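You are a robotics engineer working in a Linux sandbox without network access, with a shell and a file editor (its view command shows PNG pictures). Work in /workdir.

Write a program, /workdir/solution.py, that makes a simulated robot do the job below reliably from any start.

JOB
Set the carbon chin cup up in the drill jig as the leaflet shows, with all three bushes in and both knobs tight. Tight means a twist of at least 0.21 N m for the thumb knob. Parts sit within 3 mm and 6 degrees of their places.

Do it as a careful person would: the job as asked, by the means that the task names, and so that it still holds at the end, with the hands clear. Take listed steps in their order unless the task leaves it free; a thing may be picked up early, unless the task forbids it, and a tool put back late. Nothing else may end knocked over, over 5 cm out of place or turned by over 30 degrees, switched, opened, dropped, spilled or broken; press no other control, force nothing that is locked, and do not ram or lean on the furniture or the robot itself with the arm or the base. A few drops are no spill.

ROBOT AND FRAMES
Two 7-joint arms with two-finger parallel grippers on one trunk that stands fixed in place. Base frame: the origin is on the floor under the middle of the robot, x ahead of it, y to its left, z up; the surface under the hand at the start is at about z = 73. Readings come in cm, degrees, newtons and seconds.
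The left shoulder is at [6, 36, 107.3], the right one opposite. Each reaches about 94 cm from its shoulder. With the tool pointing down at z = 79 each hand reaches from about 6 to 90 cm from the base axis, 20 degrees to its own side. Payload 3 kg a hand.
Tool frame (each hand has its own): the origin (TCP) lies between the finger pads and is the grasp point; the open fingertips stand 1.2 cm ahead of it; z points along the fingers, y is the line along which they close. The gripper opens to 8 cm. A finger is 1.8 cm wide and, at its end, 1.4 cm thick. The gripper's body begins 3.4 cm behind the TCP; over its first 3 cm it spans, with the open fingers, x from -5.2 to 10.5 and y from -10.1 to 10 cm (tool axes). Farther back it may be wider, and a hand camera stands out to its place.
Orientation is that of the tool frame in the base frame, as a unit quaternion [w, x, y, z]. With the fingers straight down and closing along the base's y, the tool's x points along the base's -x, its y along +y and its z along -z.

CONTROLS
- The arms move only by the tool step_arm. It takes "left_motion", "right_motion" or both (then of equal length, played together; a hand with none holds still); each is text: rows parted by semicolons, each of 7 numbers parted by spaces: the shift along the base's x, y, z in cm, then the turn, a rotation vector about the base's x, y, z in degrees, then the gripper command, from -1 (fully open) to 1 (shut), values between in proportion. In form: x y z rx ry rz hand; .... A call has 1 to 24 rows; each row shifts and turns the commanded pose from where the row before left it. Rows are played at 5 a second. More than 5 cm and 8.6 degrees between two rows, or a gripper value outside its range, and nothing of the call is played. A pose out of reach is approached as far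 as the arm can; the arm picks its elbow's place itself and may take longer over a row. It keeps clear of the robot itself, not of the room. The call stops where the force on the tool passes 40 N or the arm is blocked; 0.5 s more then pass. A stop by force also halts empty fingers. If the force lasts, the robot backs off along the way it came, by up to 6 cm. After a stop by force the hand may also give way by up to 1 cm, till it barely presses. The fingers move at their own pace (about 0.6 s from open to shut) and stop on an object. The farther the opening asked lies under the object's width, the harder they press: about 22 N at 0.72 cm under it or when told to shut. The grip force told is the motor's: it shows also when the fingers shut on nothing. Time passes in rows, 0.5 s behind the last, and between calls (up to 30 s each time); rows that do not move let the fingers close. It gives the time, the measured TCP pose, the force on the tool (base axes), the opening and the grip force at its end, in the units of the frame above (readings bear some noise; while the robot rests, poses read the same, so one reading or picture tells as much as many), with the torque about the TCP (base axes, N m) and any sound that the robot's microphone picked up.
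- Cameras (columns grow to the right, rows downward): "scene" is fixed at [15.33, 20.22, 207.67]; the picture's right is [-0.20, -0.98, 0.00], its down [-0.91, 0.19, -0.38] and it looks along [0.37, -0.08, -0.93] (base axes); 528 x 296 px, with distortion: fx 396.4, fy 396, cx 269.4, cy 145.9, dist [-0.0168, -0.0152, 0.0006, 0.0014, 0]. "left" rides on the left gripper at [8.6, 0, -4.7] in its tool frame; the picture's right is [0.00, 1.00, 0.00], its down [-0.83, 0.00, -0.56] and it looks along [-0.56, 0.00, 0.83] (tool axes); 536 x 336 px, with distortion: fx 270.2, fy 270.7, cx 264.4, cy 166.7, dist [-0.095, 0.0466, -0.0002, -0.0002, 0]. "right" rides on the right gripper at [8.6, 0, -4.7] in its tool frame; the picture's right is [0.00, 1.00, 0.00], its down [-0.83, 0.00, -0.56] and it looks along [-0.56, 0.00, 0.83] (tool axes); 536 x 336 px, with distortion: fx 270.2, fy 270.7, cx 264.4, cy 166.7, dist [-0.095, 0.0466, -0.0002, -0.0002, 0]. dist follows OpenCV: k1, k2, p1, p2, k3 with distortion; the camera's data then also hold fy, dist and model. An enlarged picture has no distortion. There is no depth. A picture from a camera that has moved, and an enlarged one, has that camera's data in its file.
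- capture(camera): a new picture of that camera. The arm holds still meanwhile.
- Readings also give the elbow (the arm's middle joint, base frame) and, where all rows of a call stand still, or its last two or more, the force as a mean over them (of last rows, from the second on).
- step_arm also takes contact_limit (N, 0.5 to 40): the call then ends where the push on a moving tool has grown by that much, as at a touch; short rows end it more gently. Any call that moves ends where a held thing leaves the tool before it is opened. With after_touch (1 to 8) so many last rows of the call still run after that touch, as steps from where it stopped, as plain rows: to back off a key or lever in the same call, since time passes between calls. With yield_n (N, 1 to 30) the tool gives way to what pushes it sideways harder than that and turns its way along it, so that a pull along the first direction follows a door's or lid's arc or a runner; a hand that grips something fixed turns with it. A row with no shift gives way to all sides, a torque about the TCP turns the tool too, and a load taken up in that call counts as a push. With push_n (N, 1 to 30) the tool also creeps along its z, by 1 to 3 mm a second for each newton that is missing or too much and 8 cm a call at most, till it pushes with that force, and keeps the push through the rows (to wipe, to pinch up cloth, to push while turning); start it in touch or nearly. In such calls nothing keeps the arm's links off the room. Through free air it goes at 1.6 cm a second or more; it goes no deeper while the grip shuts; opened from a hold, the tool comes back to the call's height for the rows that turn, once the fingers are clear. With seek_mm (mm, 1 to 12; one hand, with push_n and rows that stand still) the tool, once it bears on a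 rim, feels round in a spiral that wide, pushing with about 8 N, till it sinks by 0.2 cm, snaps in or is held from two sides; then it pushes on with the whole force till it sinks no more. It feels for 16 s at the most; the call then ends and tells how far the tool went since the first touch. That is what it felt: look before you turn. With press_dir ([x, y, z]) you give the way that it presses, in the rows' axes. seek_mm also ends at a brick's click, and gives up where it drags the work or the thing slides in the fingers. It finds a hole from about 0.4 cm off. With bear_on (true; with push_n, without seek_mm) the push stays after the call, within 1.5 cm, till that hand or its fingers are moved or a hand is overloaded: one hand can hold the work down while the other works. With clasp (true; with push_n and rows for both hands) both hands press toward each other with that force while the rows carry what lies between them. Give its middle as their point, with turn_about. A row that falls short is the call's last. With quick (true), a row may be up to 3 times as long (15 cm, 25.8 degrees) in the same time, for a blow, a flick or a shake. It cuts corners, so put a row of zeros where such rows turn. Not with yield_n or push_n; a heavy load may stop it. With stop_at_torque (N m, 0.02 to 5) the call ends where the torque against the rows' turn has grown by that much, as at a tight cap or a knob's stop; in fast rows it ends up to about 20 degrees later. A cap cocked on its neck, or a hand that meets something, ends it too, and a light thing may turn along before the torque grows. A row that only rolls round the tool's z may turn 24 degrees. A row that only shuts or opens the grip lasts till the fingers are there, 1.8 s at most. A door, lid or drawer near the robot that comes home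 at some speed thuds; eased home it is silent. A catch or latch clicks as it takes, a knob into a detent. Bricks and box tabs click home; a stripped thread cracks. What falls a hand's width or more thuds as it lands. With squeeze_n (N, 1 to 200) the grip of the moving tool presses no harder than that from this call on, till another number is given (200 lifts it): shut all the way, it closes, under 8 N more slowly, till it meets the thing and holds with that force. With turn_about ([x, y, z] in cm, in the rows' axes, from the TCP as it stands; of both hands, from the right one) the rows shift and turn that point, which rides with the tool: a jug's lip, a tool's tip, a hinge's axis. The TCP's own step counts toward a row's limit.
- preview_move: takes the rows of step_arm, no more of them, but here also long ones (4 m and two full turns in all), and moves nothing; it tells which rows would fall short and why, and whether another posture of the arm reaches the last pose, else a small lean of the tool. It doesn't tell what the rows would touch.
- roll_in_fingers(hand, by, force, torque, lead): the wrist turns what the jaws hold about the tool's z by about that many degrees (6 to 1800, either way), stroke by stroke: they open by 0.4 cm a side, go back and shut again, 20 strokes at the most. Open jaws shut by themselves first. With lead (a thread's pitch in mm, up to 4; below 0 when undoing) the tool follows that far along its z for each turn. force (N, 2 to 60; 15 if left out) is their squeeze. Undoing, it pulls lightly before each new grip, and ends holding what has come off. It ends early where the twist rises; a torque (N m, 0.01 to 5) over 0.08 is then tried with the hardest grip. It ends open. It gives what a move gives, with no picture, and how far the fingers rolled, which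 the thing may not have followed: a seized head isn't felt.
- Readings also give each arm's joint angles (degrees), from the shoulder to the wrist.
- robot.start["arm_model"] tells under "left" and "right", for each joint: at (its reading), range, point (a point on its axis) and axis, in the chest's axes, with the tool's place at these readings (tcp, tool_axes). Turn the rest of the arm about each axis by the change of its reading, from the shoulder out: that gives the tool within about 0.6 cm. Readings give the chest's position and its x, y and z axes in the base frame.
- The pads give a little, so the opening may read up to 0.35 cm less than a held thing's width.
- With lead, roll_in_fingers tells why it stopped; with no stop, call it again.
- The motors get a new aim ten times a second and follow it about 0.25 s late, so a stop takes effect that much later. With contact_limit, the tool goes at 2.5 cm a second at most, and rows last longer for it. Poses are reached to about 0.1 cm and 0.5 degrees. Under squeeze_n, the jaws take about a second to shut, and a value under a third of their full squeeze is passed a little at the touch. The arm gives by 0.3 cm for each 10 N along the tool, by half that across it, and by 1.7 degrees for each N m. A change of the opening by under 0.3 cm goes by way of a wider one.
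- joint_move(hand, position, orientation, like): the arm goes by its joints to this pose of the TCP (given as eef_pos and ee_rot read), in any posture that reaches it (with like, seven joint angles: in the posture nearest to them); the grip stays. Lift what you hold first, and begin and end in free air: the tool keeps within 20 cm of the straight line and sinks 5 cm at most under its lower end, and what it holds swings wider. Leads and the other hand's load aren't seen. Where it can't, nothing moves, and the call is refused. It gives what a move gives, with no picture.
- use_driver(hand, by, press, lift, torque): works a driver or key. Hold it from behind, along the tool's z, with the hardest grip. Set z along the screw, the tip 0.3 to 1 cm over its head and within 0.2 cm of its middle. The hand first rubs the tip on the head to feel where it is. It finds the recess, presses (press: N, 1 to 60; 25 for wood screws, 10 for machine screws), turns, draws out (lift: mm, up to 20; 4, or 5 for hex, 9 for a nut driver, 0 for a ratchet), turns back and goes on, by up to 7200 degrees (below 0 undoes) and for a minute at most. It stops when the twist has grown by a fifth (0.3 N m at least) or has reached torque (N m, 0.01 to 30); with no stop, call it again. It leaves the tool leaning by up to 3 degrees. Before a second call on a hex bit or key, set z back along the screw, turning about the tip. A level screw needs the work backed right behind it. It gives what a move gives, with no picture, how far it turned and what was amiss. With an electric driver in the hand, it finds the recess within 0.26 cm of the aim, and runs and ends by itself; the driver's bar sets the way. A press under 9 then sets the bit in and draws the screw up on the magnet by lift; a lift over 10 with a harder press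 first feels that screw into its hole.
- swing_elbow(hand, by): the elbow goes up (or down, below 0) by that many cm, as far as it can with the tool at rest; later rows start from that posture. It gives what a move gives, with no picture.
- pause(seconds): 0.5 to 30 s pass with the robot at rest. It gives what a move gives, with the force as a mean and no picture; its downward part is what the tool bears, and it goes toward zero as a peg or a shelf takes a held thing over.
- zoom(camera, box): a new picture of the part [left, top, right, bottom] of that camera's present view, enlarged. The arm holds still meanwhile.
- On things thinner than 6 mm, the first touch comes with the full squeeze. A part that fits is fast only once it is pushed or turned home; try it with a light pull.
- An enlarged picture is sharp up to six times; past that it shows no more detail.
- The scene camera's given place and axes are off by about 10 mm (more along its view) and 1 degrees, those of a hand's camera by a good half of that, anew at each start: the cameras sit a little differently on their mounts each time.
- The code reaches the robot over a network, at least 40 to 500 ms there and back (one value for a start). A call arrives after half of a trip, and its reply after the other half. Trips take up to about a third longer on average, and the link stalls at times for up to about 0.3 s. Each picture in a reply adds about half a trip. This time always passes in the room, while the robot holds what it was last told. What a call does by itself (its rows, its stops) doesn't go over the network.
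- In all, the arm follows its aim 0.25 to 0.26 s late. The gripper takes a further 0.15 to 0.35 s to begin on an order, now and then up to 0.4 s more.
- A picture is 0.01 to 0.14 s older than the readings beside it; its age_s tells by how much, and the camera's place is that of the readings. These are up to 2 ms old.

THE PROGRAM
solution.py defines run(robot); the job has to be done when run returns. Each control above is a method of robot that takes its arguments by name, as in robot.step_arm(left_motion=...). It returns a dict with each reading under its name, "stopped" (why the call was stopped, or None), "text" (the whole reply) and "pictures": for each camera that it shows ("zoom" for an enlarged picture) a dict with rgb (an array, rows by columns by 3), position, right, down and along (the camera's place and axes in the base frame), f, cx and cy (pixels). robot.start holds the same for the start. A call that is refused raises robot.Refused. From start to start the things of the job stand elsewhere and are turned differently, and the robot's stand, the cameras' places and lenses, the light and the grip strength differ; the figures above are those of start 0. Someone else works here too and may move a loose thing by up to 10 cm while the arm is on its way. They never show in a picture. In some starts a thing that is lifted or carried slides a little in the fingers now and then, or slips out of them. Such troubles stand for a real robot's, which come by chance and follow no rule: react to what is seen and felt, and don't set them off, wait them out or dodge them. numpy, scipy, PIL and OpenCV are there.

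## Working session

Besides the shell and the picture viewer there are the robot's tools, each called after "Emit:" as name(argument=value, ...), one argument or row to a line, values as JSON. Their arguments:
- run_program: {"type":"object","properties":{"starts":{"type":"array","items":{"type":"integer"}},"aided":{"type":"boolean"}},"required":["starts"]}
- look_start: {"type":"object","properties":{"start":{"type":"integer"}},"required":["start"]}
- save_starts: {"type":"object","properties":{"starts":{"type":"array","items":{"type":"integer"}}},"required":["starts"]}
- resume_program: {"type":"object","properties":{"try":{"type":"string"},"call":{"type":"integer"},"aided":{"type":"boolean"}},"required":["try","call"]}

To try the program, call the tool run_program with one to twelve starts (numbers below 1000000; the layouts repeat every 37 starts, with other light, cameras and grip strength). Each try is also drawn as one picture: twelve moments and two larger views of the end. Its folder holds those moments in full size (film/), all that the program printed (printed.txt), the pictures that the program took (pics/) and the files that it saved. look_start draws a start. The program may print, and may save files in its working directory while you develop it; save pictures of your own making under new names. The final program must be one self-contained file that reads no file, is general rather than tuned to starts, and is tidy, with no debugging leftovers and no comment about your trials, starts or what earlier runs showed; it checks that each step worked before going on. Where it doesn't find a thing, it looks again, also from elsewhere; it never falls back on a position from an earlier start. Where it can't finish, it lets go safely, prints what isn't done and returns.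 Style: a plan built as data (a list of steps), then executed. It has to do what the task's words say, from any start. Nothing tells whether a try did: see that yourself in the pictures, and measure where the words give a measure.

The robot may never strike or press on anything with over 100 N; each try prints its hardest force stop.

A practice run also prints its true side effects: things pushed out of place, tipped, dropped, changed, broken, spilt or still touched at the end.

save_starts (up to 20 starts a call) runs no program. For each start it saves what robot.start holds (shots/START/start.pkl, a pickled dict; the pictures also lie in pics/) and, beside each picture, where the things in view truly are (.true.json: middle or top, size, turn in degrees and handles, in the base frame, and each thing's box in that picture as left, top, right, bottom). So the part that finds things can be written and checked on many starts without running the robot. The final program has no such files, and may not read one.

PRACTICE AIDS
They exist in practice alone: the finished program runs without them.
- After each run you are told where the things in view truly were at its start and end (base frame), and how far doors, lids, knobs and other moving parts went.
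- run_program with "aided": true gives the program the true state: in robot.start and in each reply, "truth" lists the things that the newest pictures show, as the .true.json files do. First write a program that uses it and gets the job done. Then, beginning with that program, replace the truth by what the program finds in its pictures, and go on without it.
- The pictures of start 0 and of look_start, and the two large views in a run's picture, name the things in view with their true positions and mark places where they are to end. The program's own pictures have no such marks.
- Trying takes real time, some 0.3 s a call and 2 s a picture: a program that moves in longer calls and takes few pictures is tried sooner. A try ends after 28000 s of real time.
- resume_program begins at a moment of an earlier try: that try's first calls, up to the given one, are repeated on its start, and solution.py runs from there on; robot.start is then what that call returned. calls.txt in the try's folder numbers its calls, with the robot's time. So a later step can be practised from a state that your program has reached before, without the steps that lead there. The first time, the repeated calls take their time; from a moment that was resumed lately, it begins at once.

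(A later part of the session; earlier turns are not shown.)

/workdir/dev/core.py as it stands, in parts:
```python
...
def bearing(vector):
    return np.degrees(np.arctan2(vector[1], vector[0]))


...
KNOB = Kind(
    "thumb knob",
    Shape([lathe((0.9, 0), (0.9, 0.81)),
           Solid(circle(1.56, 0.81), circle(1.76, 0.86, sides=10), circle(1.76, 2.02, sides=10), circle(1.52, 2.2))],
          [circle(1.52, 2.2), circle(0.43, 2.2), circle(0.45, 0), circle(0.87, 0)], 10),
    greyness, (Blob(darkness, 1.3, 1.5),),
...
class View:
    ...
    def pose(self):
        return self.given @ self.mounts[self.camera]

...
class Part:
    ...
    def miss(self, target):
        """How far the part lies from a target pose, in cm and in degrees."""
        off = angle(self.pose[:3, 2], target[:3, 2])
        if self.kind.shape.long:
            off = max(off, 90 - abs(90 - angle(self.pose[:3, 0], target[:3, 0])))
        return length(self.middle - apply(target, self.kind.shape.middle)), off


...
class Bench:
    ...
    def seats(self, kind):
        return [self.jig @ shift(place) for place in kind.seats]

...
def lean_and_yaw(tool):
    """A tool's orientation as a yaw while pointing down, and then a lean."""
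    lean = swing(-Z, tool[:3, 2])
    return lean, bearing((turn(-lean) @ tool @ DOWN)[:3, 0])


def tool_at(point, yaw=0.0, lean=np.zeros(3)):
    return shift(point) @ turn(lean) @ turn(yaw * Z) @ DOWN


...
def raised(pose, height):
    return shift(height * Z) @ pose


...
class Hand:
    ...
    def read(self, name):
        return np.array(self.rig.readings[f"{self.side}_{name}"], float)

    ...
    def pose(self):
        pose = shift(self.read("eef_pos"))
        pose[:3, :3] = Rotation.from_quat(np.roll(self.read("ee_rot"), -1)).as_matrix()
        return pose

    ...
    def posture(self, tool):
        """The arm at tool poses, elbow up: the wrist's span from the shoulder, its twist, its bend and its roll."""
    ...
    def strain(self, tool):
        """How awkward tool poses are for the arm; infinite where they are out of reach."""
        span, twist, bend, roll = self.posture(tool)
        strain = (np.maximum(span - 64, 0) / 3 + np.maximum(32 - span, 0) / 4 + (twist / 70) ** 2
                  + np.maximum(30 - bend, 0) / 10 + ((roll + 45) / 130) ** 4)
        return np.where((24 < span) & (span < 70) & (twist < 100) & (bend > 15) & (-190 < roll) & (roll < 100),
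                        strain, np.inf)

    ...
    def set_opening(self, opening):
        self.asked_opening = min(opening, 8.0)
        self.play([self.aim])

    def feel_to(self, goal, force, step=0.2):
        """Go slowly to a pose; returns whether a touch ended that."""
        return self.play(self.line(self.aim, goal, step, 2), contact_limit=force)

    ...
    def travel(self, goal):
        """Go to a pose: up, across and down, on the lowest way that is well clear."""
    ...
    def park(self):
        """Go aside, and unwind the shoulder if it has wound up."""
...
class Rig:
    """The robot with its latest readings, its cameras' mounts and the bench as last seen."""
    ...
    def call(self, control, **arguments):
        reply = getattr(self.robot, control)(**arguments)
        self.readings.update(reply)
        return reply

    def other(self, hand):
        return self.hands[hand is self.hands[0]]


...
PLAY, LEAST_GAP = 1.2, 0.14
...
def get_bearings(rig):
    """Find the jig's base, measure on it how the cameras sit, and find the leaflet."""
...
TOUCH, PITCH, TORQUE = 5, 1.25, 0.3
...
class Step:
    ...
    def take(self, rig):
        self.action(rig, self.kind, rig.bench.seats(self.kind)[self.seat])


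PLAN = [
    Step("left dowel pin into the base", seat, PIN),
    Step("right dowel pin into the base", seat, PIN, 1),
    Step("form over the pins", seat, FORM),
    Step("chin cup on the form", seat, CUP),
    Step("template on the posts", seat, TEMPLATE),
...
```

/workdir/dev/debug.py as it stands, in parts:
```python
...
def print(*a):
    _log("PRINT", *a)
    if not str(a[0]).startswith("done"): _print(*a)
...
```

Emit:
resume_program(
  try="runs/012_start1",
  call=336,
  aided=true,
)

```text
start 1: the program ran to its end; ended at 635 s after 12 calls; force stops 0; side effects: none; picture: runs/013_start1/film.png
truly, at the start (base frame, cm): dowel pin middle [55.1, 2.0, 75.8], turned 57.0 degrees; dowel pin middle [53.8, -12.6, 75.8], turned -36.0 degrees; green form middle [77.2, 32.4, 76.1], turned 171.0 degrees; carbon chin cup middle [72.9, 20.4, 75.5], turned -168.0 degrees; drill template middle [71.0, -24.2, 74.6], turned 175.0 degrees; red drill bush middle [71.1, -30.5, 75.2], turned 124.0 degrees; yellow drill bush middle [56.5, -1.6, 75.2], turned 89.0 degrees; red drill bush middle [68.0, -34.8, 75.2], turned -46.0 degrees; thumb knob middle [56.1, -43.4, 74.1], turned 117.0 degrees; thumb knob middle [47.0, -36.4, 74.1], turned 16.0 degrees; drill jig base middle [64.3, -3.0, 78.7], turned -90.0 degrees; drill jig kit board middle [65.8, -3.0, 74.2], turned -90.0 degrees
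truly, at the end (base frame, cm): dowel pin middle [64.3, 3.4, 76.5], turned 59.0 degrees; green form middle [64.3, -2.9, 78.2], turned 90.0 degrees; carbon chin cup middle [64.3, -2.8, 79.2], turned 91.0 degrees; drill template middle [64.3, -2.9, 81.6], turned -90.0 degrees; red drill bush middle [64.3, -0.2, 82.2], turned -180.0 degrees; yellow drill bush middle [64.6, -3.1, 83.0], turned 5.0 degrees; red drill bush middle [68.0, -34.8, 75.2], turned -46.0 degrees; thumb knob middle [56.1, -43.4, 74.1], turned 117.0 degrees; thumb knob middle [53.2, 9.6, 75.4], turned 29.0 degrees; drill jig base middle [64.3, -3.0, 78.7], turned -90.0 degrees; drill jig kit board middle [65.8, -3.0, 74.2], turned -90.0 degrees; drill jig leaflet middle [98.0, -7.9, 86.3], turned -99.0 degrees
roll t: 622.0 | right_eef_pos: [63.97, 6.55, 85.04] | right_contact_force: [-0.8, 0.4, 0.2] | right_mean force: [-0.07, 0.04, -0.24] | right_moment: [-0.02, 0.01, 0.02] | right_gripper_width: 0.0 | right_grasp_force: 16.3 | fingers rolled: 0.0 | strokes: 0 | stopped: the jaws are shut, and hold nothing STOPPED= the jaws are shut, and hold nothing ['stopped', 'text', 't', 'fingers rolled', 'strokes', 'truth', 'pictures'] [([56.1, -43.4, 74.1], 117.0), ([53.2, 9.6, 75.4], 29.0)]
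zoom taken STOPPED= None ['stopped', 'text', 'taken', 'truth', 'pictures'] [([56.1, -43.4, 74.1], 117.0), ([53.2, 9.6, 75.4], 29.0)]
0.0 15.6 [-0.01  0.03 -0.02] [ 26.8  45.9  12.1  84.1 -11.4  51.2 -51. ]
0 yaw 93.0 0.0 [-0.02 -0.01 -0.01] [0.2 0.1 0. ] ['left_mean force', 'right_mean force']
1 yaw 92.1 0.0 [-0.01  0.   -0.01] [-0.3 -0.2  0.5] ['left_mean force', 'right_mean force']
2 yaw 91.6 0.0 [-0.01  0.    0.02] [0.9 0.5 0.5] ['left_mean force', 'right_mean force']
3 yaw 90.6 0.0 [-0.01  0.01 -0.02] [ 0.6 -0.6  0.6] ['left_mean force', 'right_mean force']
4 yaw 90.1 0.0 [0.   0.01 0.01] [ 0.  -0.7 -0.2] ['left_mean force', 'right_mean force']
5 yaw 89.4 0.0 [ 0.01  0.01 -0.04] [ 0.5 -0.7 -0.4] ['left_mean force', 'right_mean force']
6 yaw 88.9 0.0 [ 0.01 -0.03  0.01] [ 0.4 -0.3  0.5] ['left_mean force', 'right_mean force']
7 yaw 87.9 0.0 [-0.01 -0.03 -0.01] [ 1.4  0.8 -0.1] ['left_mean force', 'right_mean force']
zoom taken STOPPED= None ['stopped', 'text', 'taken', 'truth', 'pictures'] [([56.1, -43.4, 74.1], 117.0), ([53.2, 9.6, 75.4], 29.0)]
```

```bash
cd /workdir; cat > dev/e8.py <<'EOF'


def run(robot):
    rig = Rig(robot); get_bearings(rig)
    PLAN[4].take(rig); PLAN[8].take(rig)
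    kind, target, bench = KNOB, rig.bench.seats(KNOB)[0], rig.bench
    knob = min((part for part in bench.parts if part.kind is kind and part.seated), key=lambda part: part.miss(target)[0])
    grip = np.append(target[:2, 3], knob.pose[2, 3] + kind.grip_height + 0.55)
    yaws = [bearing(knob.pose[:3, 0]) + 36 * k for k in range(10)]
    hand, tool = min(((hand, tool_at(grip, yaw)) for hand in rig.hands for yaw in yaws),
                     key=lambda pair: pair[0].strain(pair[1]) + abs(pair[0].posture(pair[1])[3] + 45) / 90)
    rig.other(hand).park()
    hand.travel(raised(tool, 4))
    hand.set_opening(kind.width + PLAY)
    hand.feel_to(tool, TOUCH, 0.3)
    o = rig.other(hand).side
    def show(tag, r):
        print(tag, " | ".join(l for l in r["text"].split("\n") if not l.startswith((o, "chest", "truth")) and "elbow" not in l and "ee_rot" not in l)[:700], "STOPPED=", r["stopped"],
              [(t["centre"], t["yaw"]) for t in r.get("truth", []) if t["name"] == "thumb knob" and t["centre"][2] > 80])
    for k in range(5):
        r = rig.call("roll_in_fingers", hand=hand.side, by=1440, lead=1.25, torque=0.3); show("roll", r)
        if r["stopped"]: break
    hand.aim = hand.pose
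    show("zoom", rig.call("capture", camera=hand.side))
    hand.set_opening(0)
    print(hand.opening, hand.read("grasp_force"), hand.read("moment"), hand.read("joint angles"))
    for k in range(8):
        r = rig.call("step_arm", **{hand.side + "_motion": "0 0 0 0 0 -0.5 1;0 0 0 0 0 0 1;0 0 0 0 0 0 1"})
        print(k, "yaw %.1f" % lean_and_yaw(hand.pose)[1], hand.opening, hand.read("moment"), hand.read("contact_force"))
    show("zoom", rig.call("capture", camera=hand.side))
EOF
cat dev/core.py dev/e8.py > solution.py
```

```text
(no output)
```

Emit:
run_program(
  starts=[1,6],
  aided=true,
)

```text
start 1: the program ran to its end; ended at 436 s after 145 calls; force stops 0; side effects: jig knob1 is still touched; picture: runs/014_start1/film.png
truly, at the start (base frame, cm): dowel pin middle [55.1, 2.0, 75.8], turned 57.0 degrees; dowel pin middle [53.8, -12.6, 75.8], turned -36.0 degrees; green form middle [77.2, 32.4, 76.1], turned 171.0 degrees; carbon chin cup middle [72.9, 20.4, 75.5], turned -168.0 degrees; drill template middle [71.0, -24.2, 74.6], turned 175.0 degrees; red drill bush middle [71.1, -30.5, 75.2], turned 124.0 degrees; yellow drill bush middle [56.5, -1.6, 75.2], turned 89.0 degrees; red drill bush middle [68.0, -34.8, 75.2], turned -46.0 degrees; thumb knob middle [56.1, -43.4, 74.1], turned 117.0 degrees; thumb knob middle [47.0, -36.4, 74.1], turned 16.0 degrees; drill jig base middle [64.3, -3.0, 78.7], turned -90.0 degrees; drill jig kit board middle [65.8, -3.0, 74.2], turned -90.0 degrees
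truly, at the end (base frame, cm): dowel pin middle [55.1, 2.0, 75.8], turned 57.0 degrees; green form middle [77.2, 32.4, 76.1], turned 171.0 degrees; carbon chin cup middle [72.9, 20.4, 75.5], turned -168.0 degrees; drill template middle [64.2, -3.0, 81.6], turned -90.0 degrees; red drill bush middle [71.1, -30.5, 75.2], turned 124.0 degrees; yellow drill bush middle [56.5, -1.6, 75.2], turned 89.0 degrees; red drill bush middle [68.0, -34.8, 75.2], turned -46.0 degrees; thumb knob middle [56.1, -43.4, 74.1], turned 117.0 degrees; thumb knob middle [64.2, 6.8, 83.3], turned 121.0 degrees; drill jig base middle [64.2, -3.0, 78.7], turned -90.0 degrees; drill jig kit board middle [65.8, -3.0, 74.2], turned -90.0 degrees; drill jig leaflet middle [98.0, -7.9, 86.3], turned -99.0 degrees
roll t: 307.9 | right_eef_pos: [64.23, 6.83, 84.62] | right_contact_force: [0.3, 0.7, -0.7] | right_mean force: [-0.02, 0.31, 0.04] | right_moment: [0.02, -0.04, 0.02] | right_gripper_width: 5.06 | right_grasp_force: 0.0 | right_joint angles: [44.6, 46.9, -10.7, 82.6, 10.6, 51.7, 110.7] | fingers rolled: 1070.0 | strokes: 7 STOPPED= None [([64.2, 6.8, 83.6], 153.0)]
roll t: 373.2 | right_eef_pos: [64.22, 6.8, 84.33] | right_contact_force: [-0.2, -0.5, -0.2] | right_mean force: [-0.01, -0.17, -0.09] | right_moment: [0.03, 0.01, -0.02] | right_gripper_width: 5.07 | right_grasp_force: 0.1 | right_joint angles: [45.2, 46.9, -11.3, 83.3, 10.9, 50.5, 110.8] | fingers rolled: 900.0 | strokes: 6 STOPPED= None [([64.2, 6.8, 83.3], -27.0)]
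roll t: 424.1 | right_eef_pos: [64.21, 6.79, 84.3] | right_contact_force: [0.2, 0.4, 0.5] | right_mean force: [0.08, 0.01, -0.13] | right_moment: [0.01, -0.01, 0.01] | right_gripper_width: 5.01 | right_grasp_force: 0.0 | right_joint angles: [17.2, 49.9, 25.0, 82.1, -23.7, 53.4, -75.5] | fingers rolled: 389.0 | strokes: 5 | stopped: the twist at the wrist rose to the torque asked for STOPPED= the twist at the wrist rose to the torque asked for [([64.2, 6.8, 83.3], 124.0)]
zoom taken STOPPED= None [([64.2, 6.8, 83.3], 124.0)]
3.09 27.7 [ 0.03  0.02 -0.01] [ 17.2  49.9  25.   82.1 -23.7  53.4 -75.5]
0 yaw 124.1 3.09 [-0.01 -0.23  0.13] [1.4 1.1 0.1]
1 yaw 123.9 3.09 [ 0.17 -0.01  0.25] [-1.  -1.8  1.7]
2 yaw 123.2 3.09 [-0.11 -0.14  0.24] [0.8 1.7 0.5]
3 yaw 122.8 3.09 [ 0.13 -0.17  0.3 ] [-4.4 -4.5  2.6]
4 yaw 122.1 3.09 [-0.04 -0.09  0.2 ] [2.9 2.4 0.3]
5 yaw 121.8 3.09 [-0.09 -0.12  0.2 ] [ 2.1  2.4 -0.3]
6 yaw 121.1 3.09 [ 0.   -0.19  0.27] [ 2.   3.2 -0.1]
7 yaw 120.8 3.09 [ 0.11 -0.34  0.29] [ 0.2  1.4 -0.7]
zoom taken STOPPED= None [([64.2, 6.8, 83.3], 121.0)]

start 6: the program crashed; ended at 58 s after 39 calls; force stops 0; side effects: none; picture: runs/014_start6/film.png
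truly, at the start (base frame, cm): dowel pin middle [54.9, 18.7, 75.8], turned -43.0 degrees; dowel pin middle [77.7, -6.3, 75.8], turned 69.0 degrees; green form middle [81.7, 16.5, 76.1], turned 73.0 degrees; carbon chin cup middle [71.7, 31.5, 75.5], turned 24.0 degrees; drill template middle [84.3, -28.3, 74.6], turned 36.0 degrees; red drill bush middle [58.2, -13.3, 75.2], turned -72.0 degrees; yellow drill bush middle [64.5, -23.0, 75.2], turned 36.0 degrees; red drill bush middle [56.8, -34.7, 75.2], turned 109.0 degrees; thumb knob middle [60.5, -7.4, 75.1], turned 76.0 degrees; thumb knob middle [82.5, -2.9, 75.1], turned 136.0 degrees; drill jig base middle [69.3, 2.0, 78.7], turned -90.0 degrees; drill jig kit board middle [70.8, 2.0, 74.2], turned -90.0 degrees; drill jig leaflet middle [101.7, 7.2, 86.3], turned -87.0 degrees
truly, at the end (base frame, cm): dowel pin middle [54.9, 18.7, 75.8], turned -43.0 degrees; dowel pin middle [77.7, -6.3, 75.8], turned 69.0 degrees; green form middle [81.7, 16.5, 76.1], turned 73.0 degrees; carbon chin cup middle [71.7, 31.5, 75.5], turned 24.0 degrees; drill template middle [84.3, -28.3, 74.6], turned 36.0 degrees; thumb knob middle [60.5, -7.4, 75.1], turned 76.0 degrees; thumb knob middle [82.5, -2.9, 75.1], turned 136.0 degrees; drill jig base middle [69.3, 2.0, 78.7], turned -90.0 degrees; drill jig kit board middle [70.8, 2.0, 74.2], turned -90.0 degrees; drill jig leaflet middle [101.7, 7.2, 86.3], turned -87.0 degrees
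Traceback (most recent call last):
  File "solution.py", line 1619, in run
    PLAN[4].take(rig); PLAN[8].take(rig)
    ~~~~~~~~~~~~^^^^^
  File "solution.py", line 1571, in take
    self.action(rig, self.kind, rig.bench.seats(self.kind)[self.seat])
    ~~~~~~~~~~~^^^^^^^^^^^^^^^^^^^^^^^^^^^^^^^^^^^^^^^^^^^^^^^^^^^^^^^
  File "solution.py", line 1518, in seat
    part = loose_part(rig, kind, target)
  File "solution.py", line 1502, in loose_part
    survey(rig, crosswise)
    ~~~~~~^^^^^^^^^^^^^^^^
  File "solution.py", line 1304, in survey
    views += visit(hand, tool)
             ~~~~~^^^^^^^^^^^^
  File "solution.py", line 1267, in visit
    hand.travel(tool)
    ~~~~~~~~~~~^^^^^^
  File "solution.py", line 1047, in travel
    raise Setback(f"the {self.side} arm fell short")
<run_path>.Setback: the right arm fell short
```

```bash
cd /workdir; ls; wc -l src/*.py; cat dev/build.sh; cat dev/debug.py; ls runs | tail -20
```

```text
dev
pics
runs
shots
solution.py
src
start0
  191 src/10_geometry.py
   88 src/15_cues.py
  132 src/20_kit.py
  219 src/30_vision.py
  228 src/40_bench.py
  235 src/50_arms.py
  153 src/60_planning.py
  311 src/70_skills.py
   57 src/80_plan.py
 1614 total
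#!/bin/bash
# build.sh [final]
cd /workdir; cat src/*.py > dev/core.py
if [ "$1" = final ]; then cp dev/core.py solution.py; else cat dev/core.py dev/debug.py > solution.py; fi


# ===== development wrapper (not part of the final program) =====
import time as _time, traceback as _tb, pickle as _pickle, os as _os
np.set_printoptions(precision=2, suppress=True, linewidth=200)
_LOG = open("log.txt", "w", buffering=1)
_S = {"rig": None, "depth": 0, "calls": 0, "truth": [], "pic": 0}
_NAMES = {'dowel pin': PIN, 'green form': FORM, 'carbon chin cup': CUP, 'drill template': TEMPLATE, 'red drill bush': RED_BUSH,
          'yellow drill bush': YELLOW_BUSH, 'thumb knob': KNOB}
def _log(*a):
    t = _S["rig"].readings.get("t", 0) if _S["rig"] else 0
    _LOG.write(f"[{t:7.1f} #{_S['calls']:4d}] " + "  " * _S["depth"] + " ".join(str(x) for x in a) + "\n")
_print = print
def print(*a):
    _log("PRINT", *a)
    if not str(a[0]).startswith("done"): _print(*a)
def _d(x):
    if isinstance(x, Part):
        s = f"<{x.kind.name} mid={x.middle} tilt={angle(x.pose[:3,2],Z):.0f} yaw={bearing(x.pose[:3,0]):.0f} sc={x.score:.2f}"
        T = [t for t in _S["truth"] if _NAMES.get(t.get("name")) is x.kind]
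        if T:
            t = min(T, key=lambda t: length(np.array(t["centre"]) - x.middle))
            s += f" err={x.middle-np.array(t['centre'])} ttilt={t.get('tilt')} tyaw={t.get('yaw')}"
        return s + ">"
    if isinstance(x, Move): return f"<move {x.hand.side} cost={x.cost:.2f} pick={_d(x.pick)} place={_d(x.place)}>"
    if isinstance(x, np.ndarray) and x.shape == (4, 4):
        if x[2, 2] < -0.3:
            l, y = lean_and_yaw(x); return f"T({x[:3,3]} yaw={y:.0f} lean={l[:2].round()})"
        return f"P({x[:3,3]} yaw={bearing(x[:3,0]):.1f} tilt={angle(x[:3,2],Z):.0f})"
    if isinstance(x, (list, tuple)): return "[" + ", ".join(_d(y) for y in x) + "]"
    if isinstance(x, Hand): return x.side
    if isinstance(x, (Kind, Step)): return x.name
    if isinstance(x, (Rig, Bench, View, Shape)): return type(x).__name__[0]
    if isinstance(x, float): return f"{x:.2f}"
    if isinstance(x, dict): return '{}'
    return str(x)
def _trace(owner, name, enter=True):
    f = owner[name] if isinstance(owner, dict) else getattr(owner, name)
    def g(*a, **k):
        if enter: _log(f"> {name}", *[_d(x) for x in a if not isinstance(x, (Rig, Bench))], *[f"{n}={_d(v)}" for n, v in k.items()])
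        _S["depth"] += 1; c = _time.process_time()
        try: r = f(*a, **k)
        except Setback as e:
            _S["depth"] -= 1; _log(f"! {name}: {e}"); raise
        _S["depth"] -= 1
        if r is not None or not enter: _log(f"< {name}", _d(r), f"cpu={_time.process_time()-c:.1f}")
        return r
    if isinstance(owner, dict): owner[name] = g
    else: setattr(owner, name, g)
_call = Rig.call
def _logged_call(self, control, **k):
    _S["rig"] = self
    r = _call(self, control, **k); _S["calls"] += 1
    if r.get("truth"): 
        names = {t["name"] for t in r["truth"]}
        _S["truth"] = list(r["truth"]) + [t for t in _S["truth"] if t["name"] not in names]
    side = k.get("hand") or k.get("camera") or ("left" if "left_motion" in k else "right")
    h = self.hands[side == "right"]
    args = {n: (v.count(";") + 1 if n.endswith("motion") else v) for n, v in k.items() if n not in ("position", "orientation", "like")}
    if control == "zoom": _log("  .", control, args)
    else: _log("  .", control, args, _d(h.pose), f"w={h.opening:.2f} F={h.read('contact_force')} M={h.read('moment')} q={h.read('joint angles').round().astype(int)}", "STOP " + str(r["stopped"]).replace("the force on the tool changed by as much as was asked","touch").split(";")[0].replace("stopped in ","") if r.get("stopped") else "")
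    if control not in ("zoom", "step_arm") or "seek_mm" in k or "Sound" in r["text"] or "sound" in r["text"]:
        _log("    text:", " | ".join(l for l in r["text"].split("\n") if not l.startswith(("left_", "right_", "chest", "t:", "truth")))[:600])
    return r
Rig.call = _logged_call
_reaches = Hand.reaches
def _logged_reaches(self, *g):
    r = _reaches(self, *g); _S["calls"] += 1
    if not r: _log("  . NO REACH", self.side, _d(g))
    return r
Hand.reaches = _logged_reaches
def _save(tag, views, parts):
    ims = []
    for v in views:
        im = v.rgb.copy()
        for p in parts:
            _, uv, _n = outline(p.kind.shape, p.pose, v, max(0.15, p.kind.shape.radius / 30))
            for a, b in uv: cv2.circle(im, (int(a * 16), int(b * 16)), 14, (255, 0, 255), -1, cv2.LINE_AA, 4)
        ims.append(cv2.resize(im, (536, 336)))
    if ims:
        _S["pic"] += 1
        _os.makedirs("dbg", exist_ok=True)
        cv2.imwrite(f"dbg/{_S['pic']:03d}_{tag}.jpg", np.hstack(ims)[..., ::-1]); _log("    pic", _S["pic"], tag)
def _dump(tag, obj):
    _os.makedirs("dump", exist_ok=True)
    _pickle.dump(obj, open(f"dump/{_S['calls']:04d}_{tag}.pkl", "wb"))
_photo = Hand.photo
_S["views"] = []
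def _logged_photo(self, *a, **k):
    v = _photo(self, *a, **k); _S["views"] = _S["views"][-3:] + [v]
    rig = self.rig
    _dump("photo", dict(rgb=cv2.imencode(".png", v.rgb)[1], camera=v.camera, f=v.f, centre=v.centre, given=v.given, mounts={c: m.copy() for c, m in rig.mounts.items()},
        hands=[(h.pose, h.opening, (h.load.kind.name, h.load.pose) if h.load else None) for h in rig.hands], truth=_S["truth"],
        jig=rig.bench.jig if rig.bench else None, leaflet=[p for _, p in rig.bench.leaflet] if rig.bench else [],
        parts=[(p.kind.name, p.pose, p.score, p.seated) for p in rig.bench.parts] if rig.bench else []))
    return v
Hand.photo = _logged_photo
def _after(name, hook):
    f = globals()[name]
    def g(*a, **k):
        r = f(*a, **k); hook(r, *a, **k); return r
    globals()[name] = g
_after("inspect", lambda r, *a, **k: _save("inspect", r[1], [r[0]]))
_after("measure_load", lambda r, rig, hand, lookers, *a, **k: _save("load", _S["views"][-len(lookers):], [r]))
_after("put_down", lambda r, *a, **k: _save("put", _S["views"][-2:], [r]) if r else None)
_after("survey", lambda r, rig, *a, **k: [_log("   found", _d(p)) for p in rig.bench.parts])
_after("look_around", lambda r, rig, *a, **k: [_log("   found", _d(p)) for p in rig.bench.parts if not p.seated])
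_after("get_bearings", lambda r, rig: _log("   jig", _d(rig.bench.jig), "leaflet", _d([p for _, p in rig.bench.leaflet]), {c: change_of(m) for c, m in rig.mounts.items()},
       [(t["name"], t["centre"], t.get("yaw")) for t in _S["truth"] if t["name"] in ("drill jig base", "drill jig leaflet")]))
for _n in "lower_load locate_base get_bearings survey look_around inspect station_watcher measure_load pick_up let_go put_down recover set_aside loose_part seat tighten calibrate audit".split():
    if _n in globals(): _trace(globals(), _n)
_trace(Bench, "search", False)
_trace(Hand, "travel")
for _k, _s in enumerate(PLAN):
    object.__setattr__(_s, "action", globals()[_s.action.__name__])
_run = run
def run(robot):
    try: _run(robot)
    except Exception:
        _log(_tb.format_exc()); _print(_tb.format_exc()[-1500:])
    _log("END cpu", _time.process_time())
    _print(f"t={_S['rig'].readings['t']:.0f} calls={_S['calls']} cpu={_time.process_time():.0f}")
008_start11
008_start13
008_start14
008_start15
008_start17
008_start18
008_start2
008_start3
008_start4
008_start7
008_start8
008_start9
009_start1
010_start1
011_start1
012_start1
012_start7
013_start1
014_start1
014_start6
```

```bash
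cd /workdir; cat src/70_skills.py src/80_plan.py
```

```text
# ---------------------------------------------------------------------------
# Looking
# ---------------------------------------------------------------------------

def locate_base(rig):
    for x, y, lean in ((55, 22, 10), (46, 18, 0), (62, 18, 20)):
        for hand in rig.hands:
            hand.travel(tool_at([x, y * hand.sign, 112], lean=lean * Y))
            jig = find_base(hand.photo())
            if jig is not None:
                return jig
    raise Setback("the jig's base is not to be seen")


def visit(hand, tool, point=None, radius=0.0):
    """A list with the view from a tool pose; empty where the arm does not get there."""
    if hand.strain(tool) == np.inf or Obstacles(hand.rig.bench).clearance(tool, gripper_boxes(8)) < 2:
        return []
    if not hand.reaches(tool):
        return []
    hand.travel(tool)
    return [hand.photo(point, radius)]


def get_bearings(rig):
    """Find the jig's base, measure on it how the cameras sit, and find the leaflet."""
    rig.bench = bench = Bench(locate_base(rig))
    middle, views = apply(bench.jig, BASE.middle), []
    for hand in rig.hands:
        rig.other(hand).park()
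        ahead = bearing(middle - hand.shoulder)
        for aside, tilt in ((-50, 34), (-25, 58), (20, 25), (50, 58), (75, 34)):
            views += visit(hand, aimed(middle, 30, ahead - hand.sign * aside, tilt), middle, 9.5)
    if min(sum(view.camera == hand.side for view in views) for hand in rig.hands) < 3:
        raise Setback("the hands cannot look at the jig's base from enough sides")
    bench.jig, shares = calibrate(bench.jig, views, rig.mounts)
    if np.median(shares) < 0.6:
        raise Setback("the views of the jig's base do not agree")
    hand = rig.hands[1]
    for distance, tilt, yaw in ((48, 55, 10), (44, 45, 30), (52, 62, 0)):
        if not bench.leaflet:
            views = visit(hand, aimed(apply(bench.jig, np.array([5, -31, 10])), distance, yaw, tilt))
            bench.find_leaflet(views) if views else None
    if not bench.leaflet:
        bench.leaflet = [(LEAFLET.solids[0], bench.jig @ shift(x, -20, TABLE_TOP)) for x in (-5, 15)]


def survey(rig, crosswise=False):
    """Look over the whole table and find the loose parts afresh."""
    bench, views = rig.bench, []
    for hand in sorted(rig.hands, key=lambda hand: abs(hand.pose[1, 3])):
        rig.other(hand).park()
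        for along in (2, 15, 28, 41, 54):
            if crosswise:
                tool = tool_at(apply(bench.jig, np.array([hand.sign * (along - 5), 13, 27])))
            else:
                tool = tool_at(apply(bench.jig, np.array([hand.sign * (along - 8.6), 0, 23])), -90 * hand.sign)
            views += visit(hand, tool)
    bench.parts = [part for part in bench.parts if part.seated]
    for kind in KINDS:
        bench.find(kind, views)


def look_at(rig, shape, pose, distance, hands, radius, but=None, count=2):
    """Views of a shape from different sides, by the first of the hands that gets enough of them."""
    middle, views = apply(pose, shape.middle), []
    for hand in hands:
        rig.other(hand).park()
        hand.set_opening(8) if hand.asked_opening < 8 else None
        taken = []
        for _, yaw, tool in viewpoints(rig, hand, shape, pose, distance, (36, 48, 24), but=but):
            if len(views) < count and all(50 < abs(yaw - other) % 360 < 310 for other in taken):
                view = visit(hand, tool, middle if radius else None, radius)
                views, taken = views + view, taken + [yaw] * len(view)
        if len(views) >= count:
            break
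    return views


def nearest_hands(rig, point):
    return sorted(rig.hands, key=lambda hand: length(hand.shoulder - point))


def look_around(rig, point):
    """Look round a place for the parts that have gone missing."""
    bench = rig.bench
    point = np.append(point[:2], bench.jig[2, 3])
    views = look_at(rig, CUP.shape, shift(point), 33, nearest_hands(rig, point), 0, count=3)
    for kind in KINDS:
        bench.find(kind, views)


def inspect(rig, part, hands):
    """Measure a loose part from near by; returns it as it is now, with the views."""
    bench, kind = rig.bench, part.kind
    bench.parts.remove(part)
    views = look_at(rig, kind.shape, part.pose, 18 + kind.shape.radius, hands, kind.shape.radius)
    found = bench.search(kind, bench.seeds_under(part.middle), views, [part.pose])
    if not found or found[0].score < SURE:
        bench.false_alarms.append(part.middle)
        look_around(rig, part.middle)
        raise Setback(f"the {kind.name} is not where it was seen")
    bench.parts.append(found[0])
    return found[0], views


def station_watcher(rig, hand, kind, pose):
    """Bring the other hand's camera to where it sees a part that this hand holds; returns the hands that see it."""
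    watcher, middle = rig.other(hand), apply(pose, kind.shape.middle)
    blockers = [(solid, hand.pose) for solid in gripper_solids(round(hand.opening, 1))]
    tools = [tool for _, _, tool in viewpoints(rig, watcher, kind.shape, pose, 35, (66, 54), blockers)
             if (tool[1, 3] - middle[1]) * watcher.sign > 14]
    for tool in tools[:4]:
        if watcher.reaches(tool):
            watcher.travel(tool)
            return [hand, watcher]
    return [hand]


def measure_load(rig, hand, lookers):
    """Measure how the part sits in the fingers; returns it where it is now."""
    kind, shape = hand.load.kind, hand.load.kind.shape
    views = [looker.photo(apply(hand.pose, hand.load.middle), shape.radius) for looker in lookers]
    tool, others = hand.pose, rig.bench.bodies_near(hand.pose[:3, 3], 20)
    slid = [tool @ turn(tilt * Y) @ hand.load.pose for tilt in range(-30, 31, 3 if shape.long else 6)]
    swept = best_sweeps(shape, slid, views, lattice(tool[:3, 0], tool[:3, 2], 2.2, 0.2), 0.2, others)
    fits = [fit(shape, pose, views, 0.35, others, trust=(0.5, 0.1, 0.5, 0.7, 6, 2 if shape.long else 12))
            for pose in (tool @ hand.load.pose, swept[0][1], swept[1][1])]
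    pose, score = max(fits, key=lambda pair: pair[1] + 0.02 * (pair is fits[0]))
    if score > SURE:
        hand.load = Part(kind, invert(tool) @ pose, score)
    return Part(kind, tool @ hand.load.pose, score)


# ---------------------------------------------------------------------------
# Handling
# ---------------------------------------------------------------------------

TOUCH, PITCH, TORQUE = 5, 1.25, 0.3


def pick_up(rig, part, views, move):
    """Check a part once more from right over it, grip it and lift it."""
    bench, kind, hand = rig.bench, part.kind, move.hand
    hand.travel(backed_off(move.pick, 6))
    last = hand.photo(part.middle, kind.shape.radius)
    now = bench.judge(kind, part.pose, views + [last], part)
    others = bench.bodies_near(part.middle, 20, part)
    if now.score < SURE or share([Match(kind.shape, now.pose, last, 0.25, others)]) < LIKELY:
        raise Setback(f"the {kind.name} has moved")
    tool = shift(now.middle - part.middle) @ move.pick
    part.pose = now.pose
    hand.set_opening(kind.width + PLAY)
    touched = hand.feel_to(backed_off(tool, 1), 5, 0.4) or hand.feel_to(tool, 4)
    if touched and not hand.is_at(tool, 0.3, 3):
        raise Setback(f"the fingers met something on their way to the {kind.name}")
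    hand.set_opening(0)
    if abs(hand.opening - kind.width) > 0.5:
        raise Setback(f"the fingers missed the {kind.name}")
    bench.parts.remove(part)
    frames = [frame for _, frame in alike(kind, part.pose) if abs(frame[:3, 2] @ move.pick[:3, 1]) < 0.2]
    wanted = invert(move.place) @ move.target
    in_tool = min((invert(hand.pose) @ frame for frame in frames),
                  key=lambda pose: angle(pose[:3, 1], Y) + angle(pose[:3, 2], wanted[:3, 2]))
    in_tool = placed(turn(swing(in_tool[:3, 1], Y)) @ in_tool, kind.grip_height * Z,
                     apply(in_tool, kind.grip_height * Z) * (1, 0, 1))
    hand.load = Part(kind, in_tool, part.score)
    hand.rise(3, 1)


def placing_pose(hand, move):
    """The tool pose nearest to the planned one that brings the load, as it sits now, to the move's target."""
    shape, pose = hand.load.kind.shape, move.place @ hand.load.pose
    change = turn(swing(pose[:3, 2], move.target[:3, 2]))
    if shape.long:
        along = (change @ pose)[:3, 0]
        change = turn(swing(along, move.target[:3, 0] * np.sign(along @ move.target[:3, 0]))) @ change
    return placed(change @ move.place, hand.load.middle, apply(move.target, shape.middle))


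def let_go(hand):
    """Open the fingers a little and draw them away upward."""
    hand.load = None
    hand.set_opening(max(hand.opening + 0.8 * PLAY, hand.asked_opening))
    hand.play([backed_off(hand.aim, up) for up in (0.4, 0.8, 1.3, 1.8, 2.5, 3.5, 5, 6.5)])
    hand.set_opening(8)


def lower_load(rig, move, depth):
    """Lower the load onto its target, through the depth of its fit; it is felt into a mouth that it has missed."""
    hand, tool = move.hand, placing_pose(move.hand, move)
    if Obstacles(rig.bench).clearance(raised(tool, 0.2 + depth / 2), gripper_boxes(hand.opening)) <= 0:
        raise Setback(f"the {hand.load.kind.name} sits too far askew in the fingers")
    if hand.feel_to(raised(tool, depth + 0.5), TOUCH, 0.4):
        return
    if hand.feel_to(raised(tool, -0.15), TOUCH, 0.15) and depth and hand.pose[2, 3] > tool[2, 3] + max(0.35, depth / 3):
        hand.play([hand.aim] * 2, push_n=8, seek_mm=3, press_dir=[0, 0, -1])


def put_down(rig, move, depth=0.0):
    """Carry the load over its target, lower it, and let go; returns it as it lies."""
    bench, hand, kind = rig.bench, move.hand, move.hand.load.kind
    hand.travel(raised(move.place, depth + 3))
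    lookers = station_watcher(rig, hand, kind, hand.pose @ hand.load.pose)
    for _ in range(4):
        measure_load(rig, hand, lookers)
        lower_load(rig, move, depth)
        offset = measure_load(rig, hand, lookers).middle - apply(move.target, kind.shape.middle)
        if length(offset[:2]) < (0.35 if depth else 1) and offset[2] < max(0.35, depth / 3):
            break
        hand.rise(depth + 2, 0.5)
    else:
        raise Setback(f"the {kind.name} does not go in")
    pose = hand.pose @ hand.load.pose
    let_go(hand)
    views = [looker.photo(apply(pose, kind.shape.middle), kind.shape.radius) for looker in lookers]
    part = max((bench.judge(kind, start, views) for start in (pose, move.target)), key=lambda part: part.score)
    bench.parts.append(part)
    return part


def recover(rig, setback):
    """After a setback: set down what a hand still holds, free the hands, and look for what has slipped."""
    for hand in rig.hands:
        if hand.load and not isinstance(setback, Slip):
            try:
                set_aside(rig, hand)
            except Slip as slip:
                setback = slip
        lost, place = hand.load, hand.pose[:3, 3]
        if hand.asked_opening < 8:
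            let_go(hand)
        if lost:
            look_around(rig, place)


def set_aside(rig, hand):
    """Set the load down on a free place of the board, turned as it hangs."""
    kind, obstacles = hand.load.kind, Obstacles(rig.bench)
    rig.other(hand).park()
    pose = hand.pose @ hand.load.pose
    axis = Z if pose[2, 2] > 0.7 or kind.shape.long else unit(pose[:3, 2] * (1, 1, 0))
    stance = invert(rig.bench.jig) @ turn(swing(pose[:3, 2], axis)) @ pose
    for site in free_sites(rig, kind, obstacles, [turn(yaw * Z) @ stance for yaw in (0, 45, -45, 90)], 12):
        tool = site.pose @ invert(hand.load.pose)
        if hand.strain(tool) < np.inf and obstacles.clearance(tool, site.boxes) > 0.1:
            put_down(rig, Move(0, hand, hand.pose, tool, site.pose))
            return
    hand.feel_to(raised(hand.aim, -15), TOUCH, 0.4)


def loose_part(rig, kind, target):
    """The loose part of a kind that is to go to a target; it is looked for if none is known."""
    for crosswise in (False, True):
        if not rig.bench.loose(kind):
            survey(rig, crosswise)
    if not rig.bench.loose(kind):
        raise Setback(f"no loose {kind.name} is to be seen")
    return min(rig.bench.loose(kind), key=lambda part: part.miss(target)[0] + 100 * (
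        part.score < SURE and part.miss(target)[0] > kind.shape.radius + 1))


def sits(part, target):
    distance, degrees = part.miss(target)
    part.seated = part.score > SURE and distance < 0.28 and degrees < 5
    return part.seated


def seat(rig, kind, target):
    """Bring a part into its place in the jig, by way of the board if it has to be turned over or handed on."""
    for _ in range(5):
        part = loose_part(rig, kind, target)
        first = next(next_moves(rig, part, target), None)
        hands = [first.hand, rig.other(first.hand)] if first else nearest_hands(rig, part.middle)
        part, views = inspect(rig, part, hands)
        if sits(part, target):
            return
        for move in next_moves(rig, part, target):
            rig.other(move.hand).park()
            if move.hand.reaches(backed_off(move.pick, 6), move.pick, raised(move.pick, 10),
                                 raised(move.place, 8), move.place):
                break
        else:
            raise Setback(f"there is no way to grip the {kind.name}")
        pick_up(rig, part, views, move)
        if sits(put_down(rig, move, kind.depth if move.target is target else 0), target):
            return
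    raise Setback(f"the {kind.name} does not sit in its place")


def tighten(rig, kind, target):
    """Run a knob down its stud, and tighten it."""
    bench = rig.bench
    knob = min((part for part in bench.parts if part.kind is kind and part.seated), key=lambda part: part.miss(target)[0])
    grip = np.append(target[:2, 3], knob.pose[2, 3] + kind.grip_height + 0.55)
    yaws = [bearing(knob.pose[:3, 0]) + 36 * k for k in range(10)]
    hand, tool = min(((hand, tool_at(grip, yaw)) for hand in rig.hands for yaw in yaws),
                     key=lambda pair: pair[0].strain(pair[1]) + abs(pair[0].posture(pair[1])[3] + 45) / 90)
    rig.other(hand).park()
    hand.travel(raised(tool, 4))
    hand.set_opening(kind.width + PLAY)
    if hand.feel_to(tool, TOUCH, 0.3):
        raise Setback("the fingers met something on their way to the knob")
    for _ in range(4):
        reply = rig.call("roll_in_fingers", hand=hand.side, by=1440, lead=PITCH, torque=TORQUE)
        hand.aim = hand.pose
        if reply["fingers rolled"] < 1400:
            break
    let_go(hand)


# ---------------------------------------------------------------------------
# The job
# ---------------------------------------------------------------------------

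@dataclass(frozen=True)
class Step:
    """An action on a part of some kind, at the first or the second of that kind's seats."""
    name: str
    action: object
    kind: Kind
    seat: int = 0

    def take(self, rig):
        self.action(rig, self.kind, rig.bench.seats(self.kind)[self.seat])


PLAN = [
    Step("left dowel pin into the base", seat, PIN),
    Step("right dowel pin into the base", seat, PIN, 1),
    Step("form over the pins", seat, FORM),
    Step("chin cup on the form", seat, CUP),
    Step("template on the posts", seat, TEMPLATE),
    Step("left red bush into the template", seat, RED_BUSH),
    Step("yellow bush into the template", seat, YELLOW_BUSH),
    Step("right red bush into the template", seat, RED_BUSH, 1),
    Step("left knob on its stud", seat, KNOB),
    Step("left knob tight", tighten, KNOB),
    Step("right knob on its stud", seat, KNOB, 1),
    Step("right knob tight", tighten, KNOB, 1),
]


def persist(rig, name, action, tries):
    """Try an action until it works; returns whether it did."""
    for _ in range(tries):
        try:
            action()
            print(f"done: {name}")
            return True
        except Setback as setback:
            print(f"{name}: {setback}")
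            try:
                recover(rig, setback)
            except Setback as further:
                print(f"{name}: {further}")
    return False


def run(robot):
    rig, left = Rig(robot), list(PLAN)
    if persist(rig, "finding the jig", lambda: get_bearings(rig), 3):
        while left and persist(rig, left[0].name, lambda: left[0].take(rig), 6):
            left.pop(0)
    for hand in rig.hands:
        persist(rig, f"{hand.side} hand clear", hand.park, 2)
    if left:
        print("not done: " + "; ".join(step.name for step in left))
```

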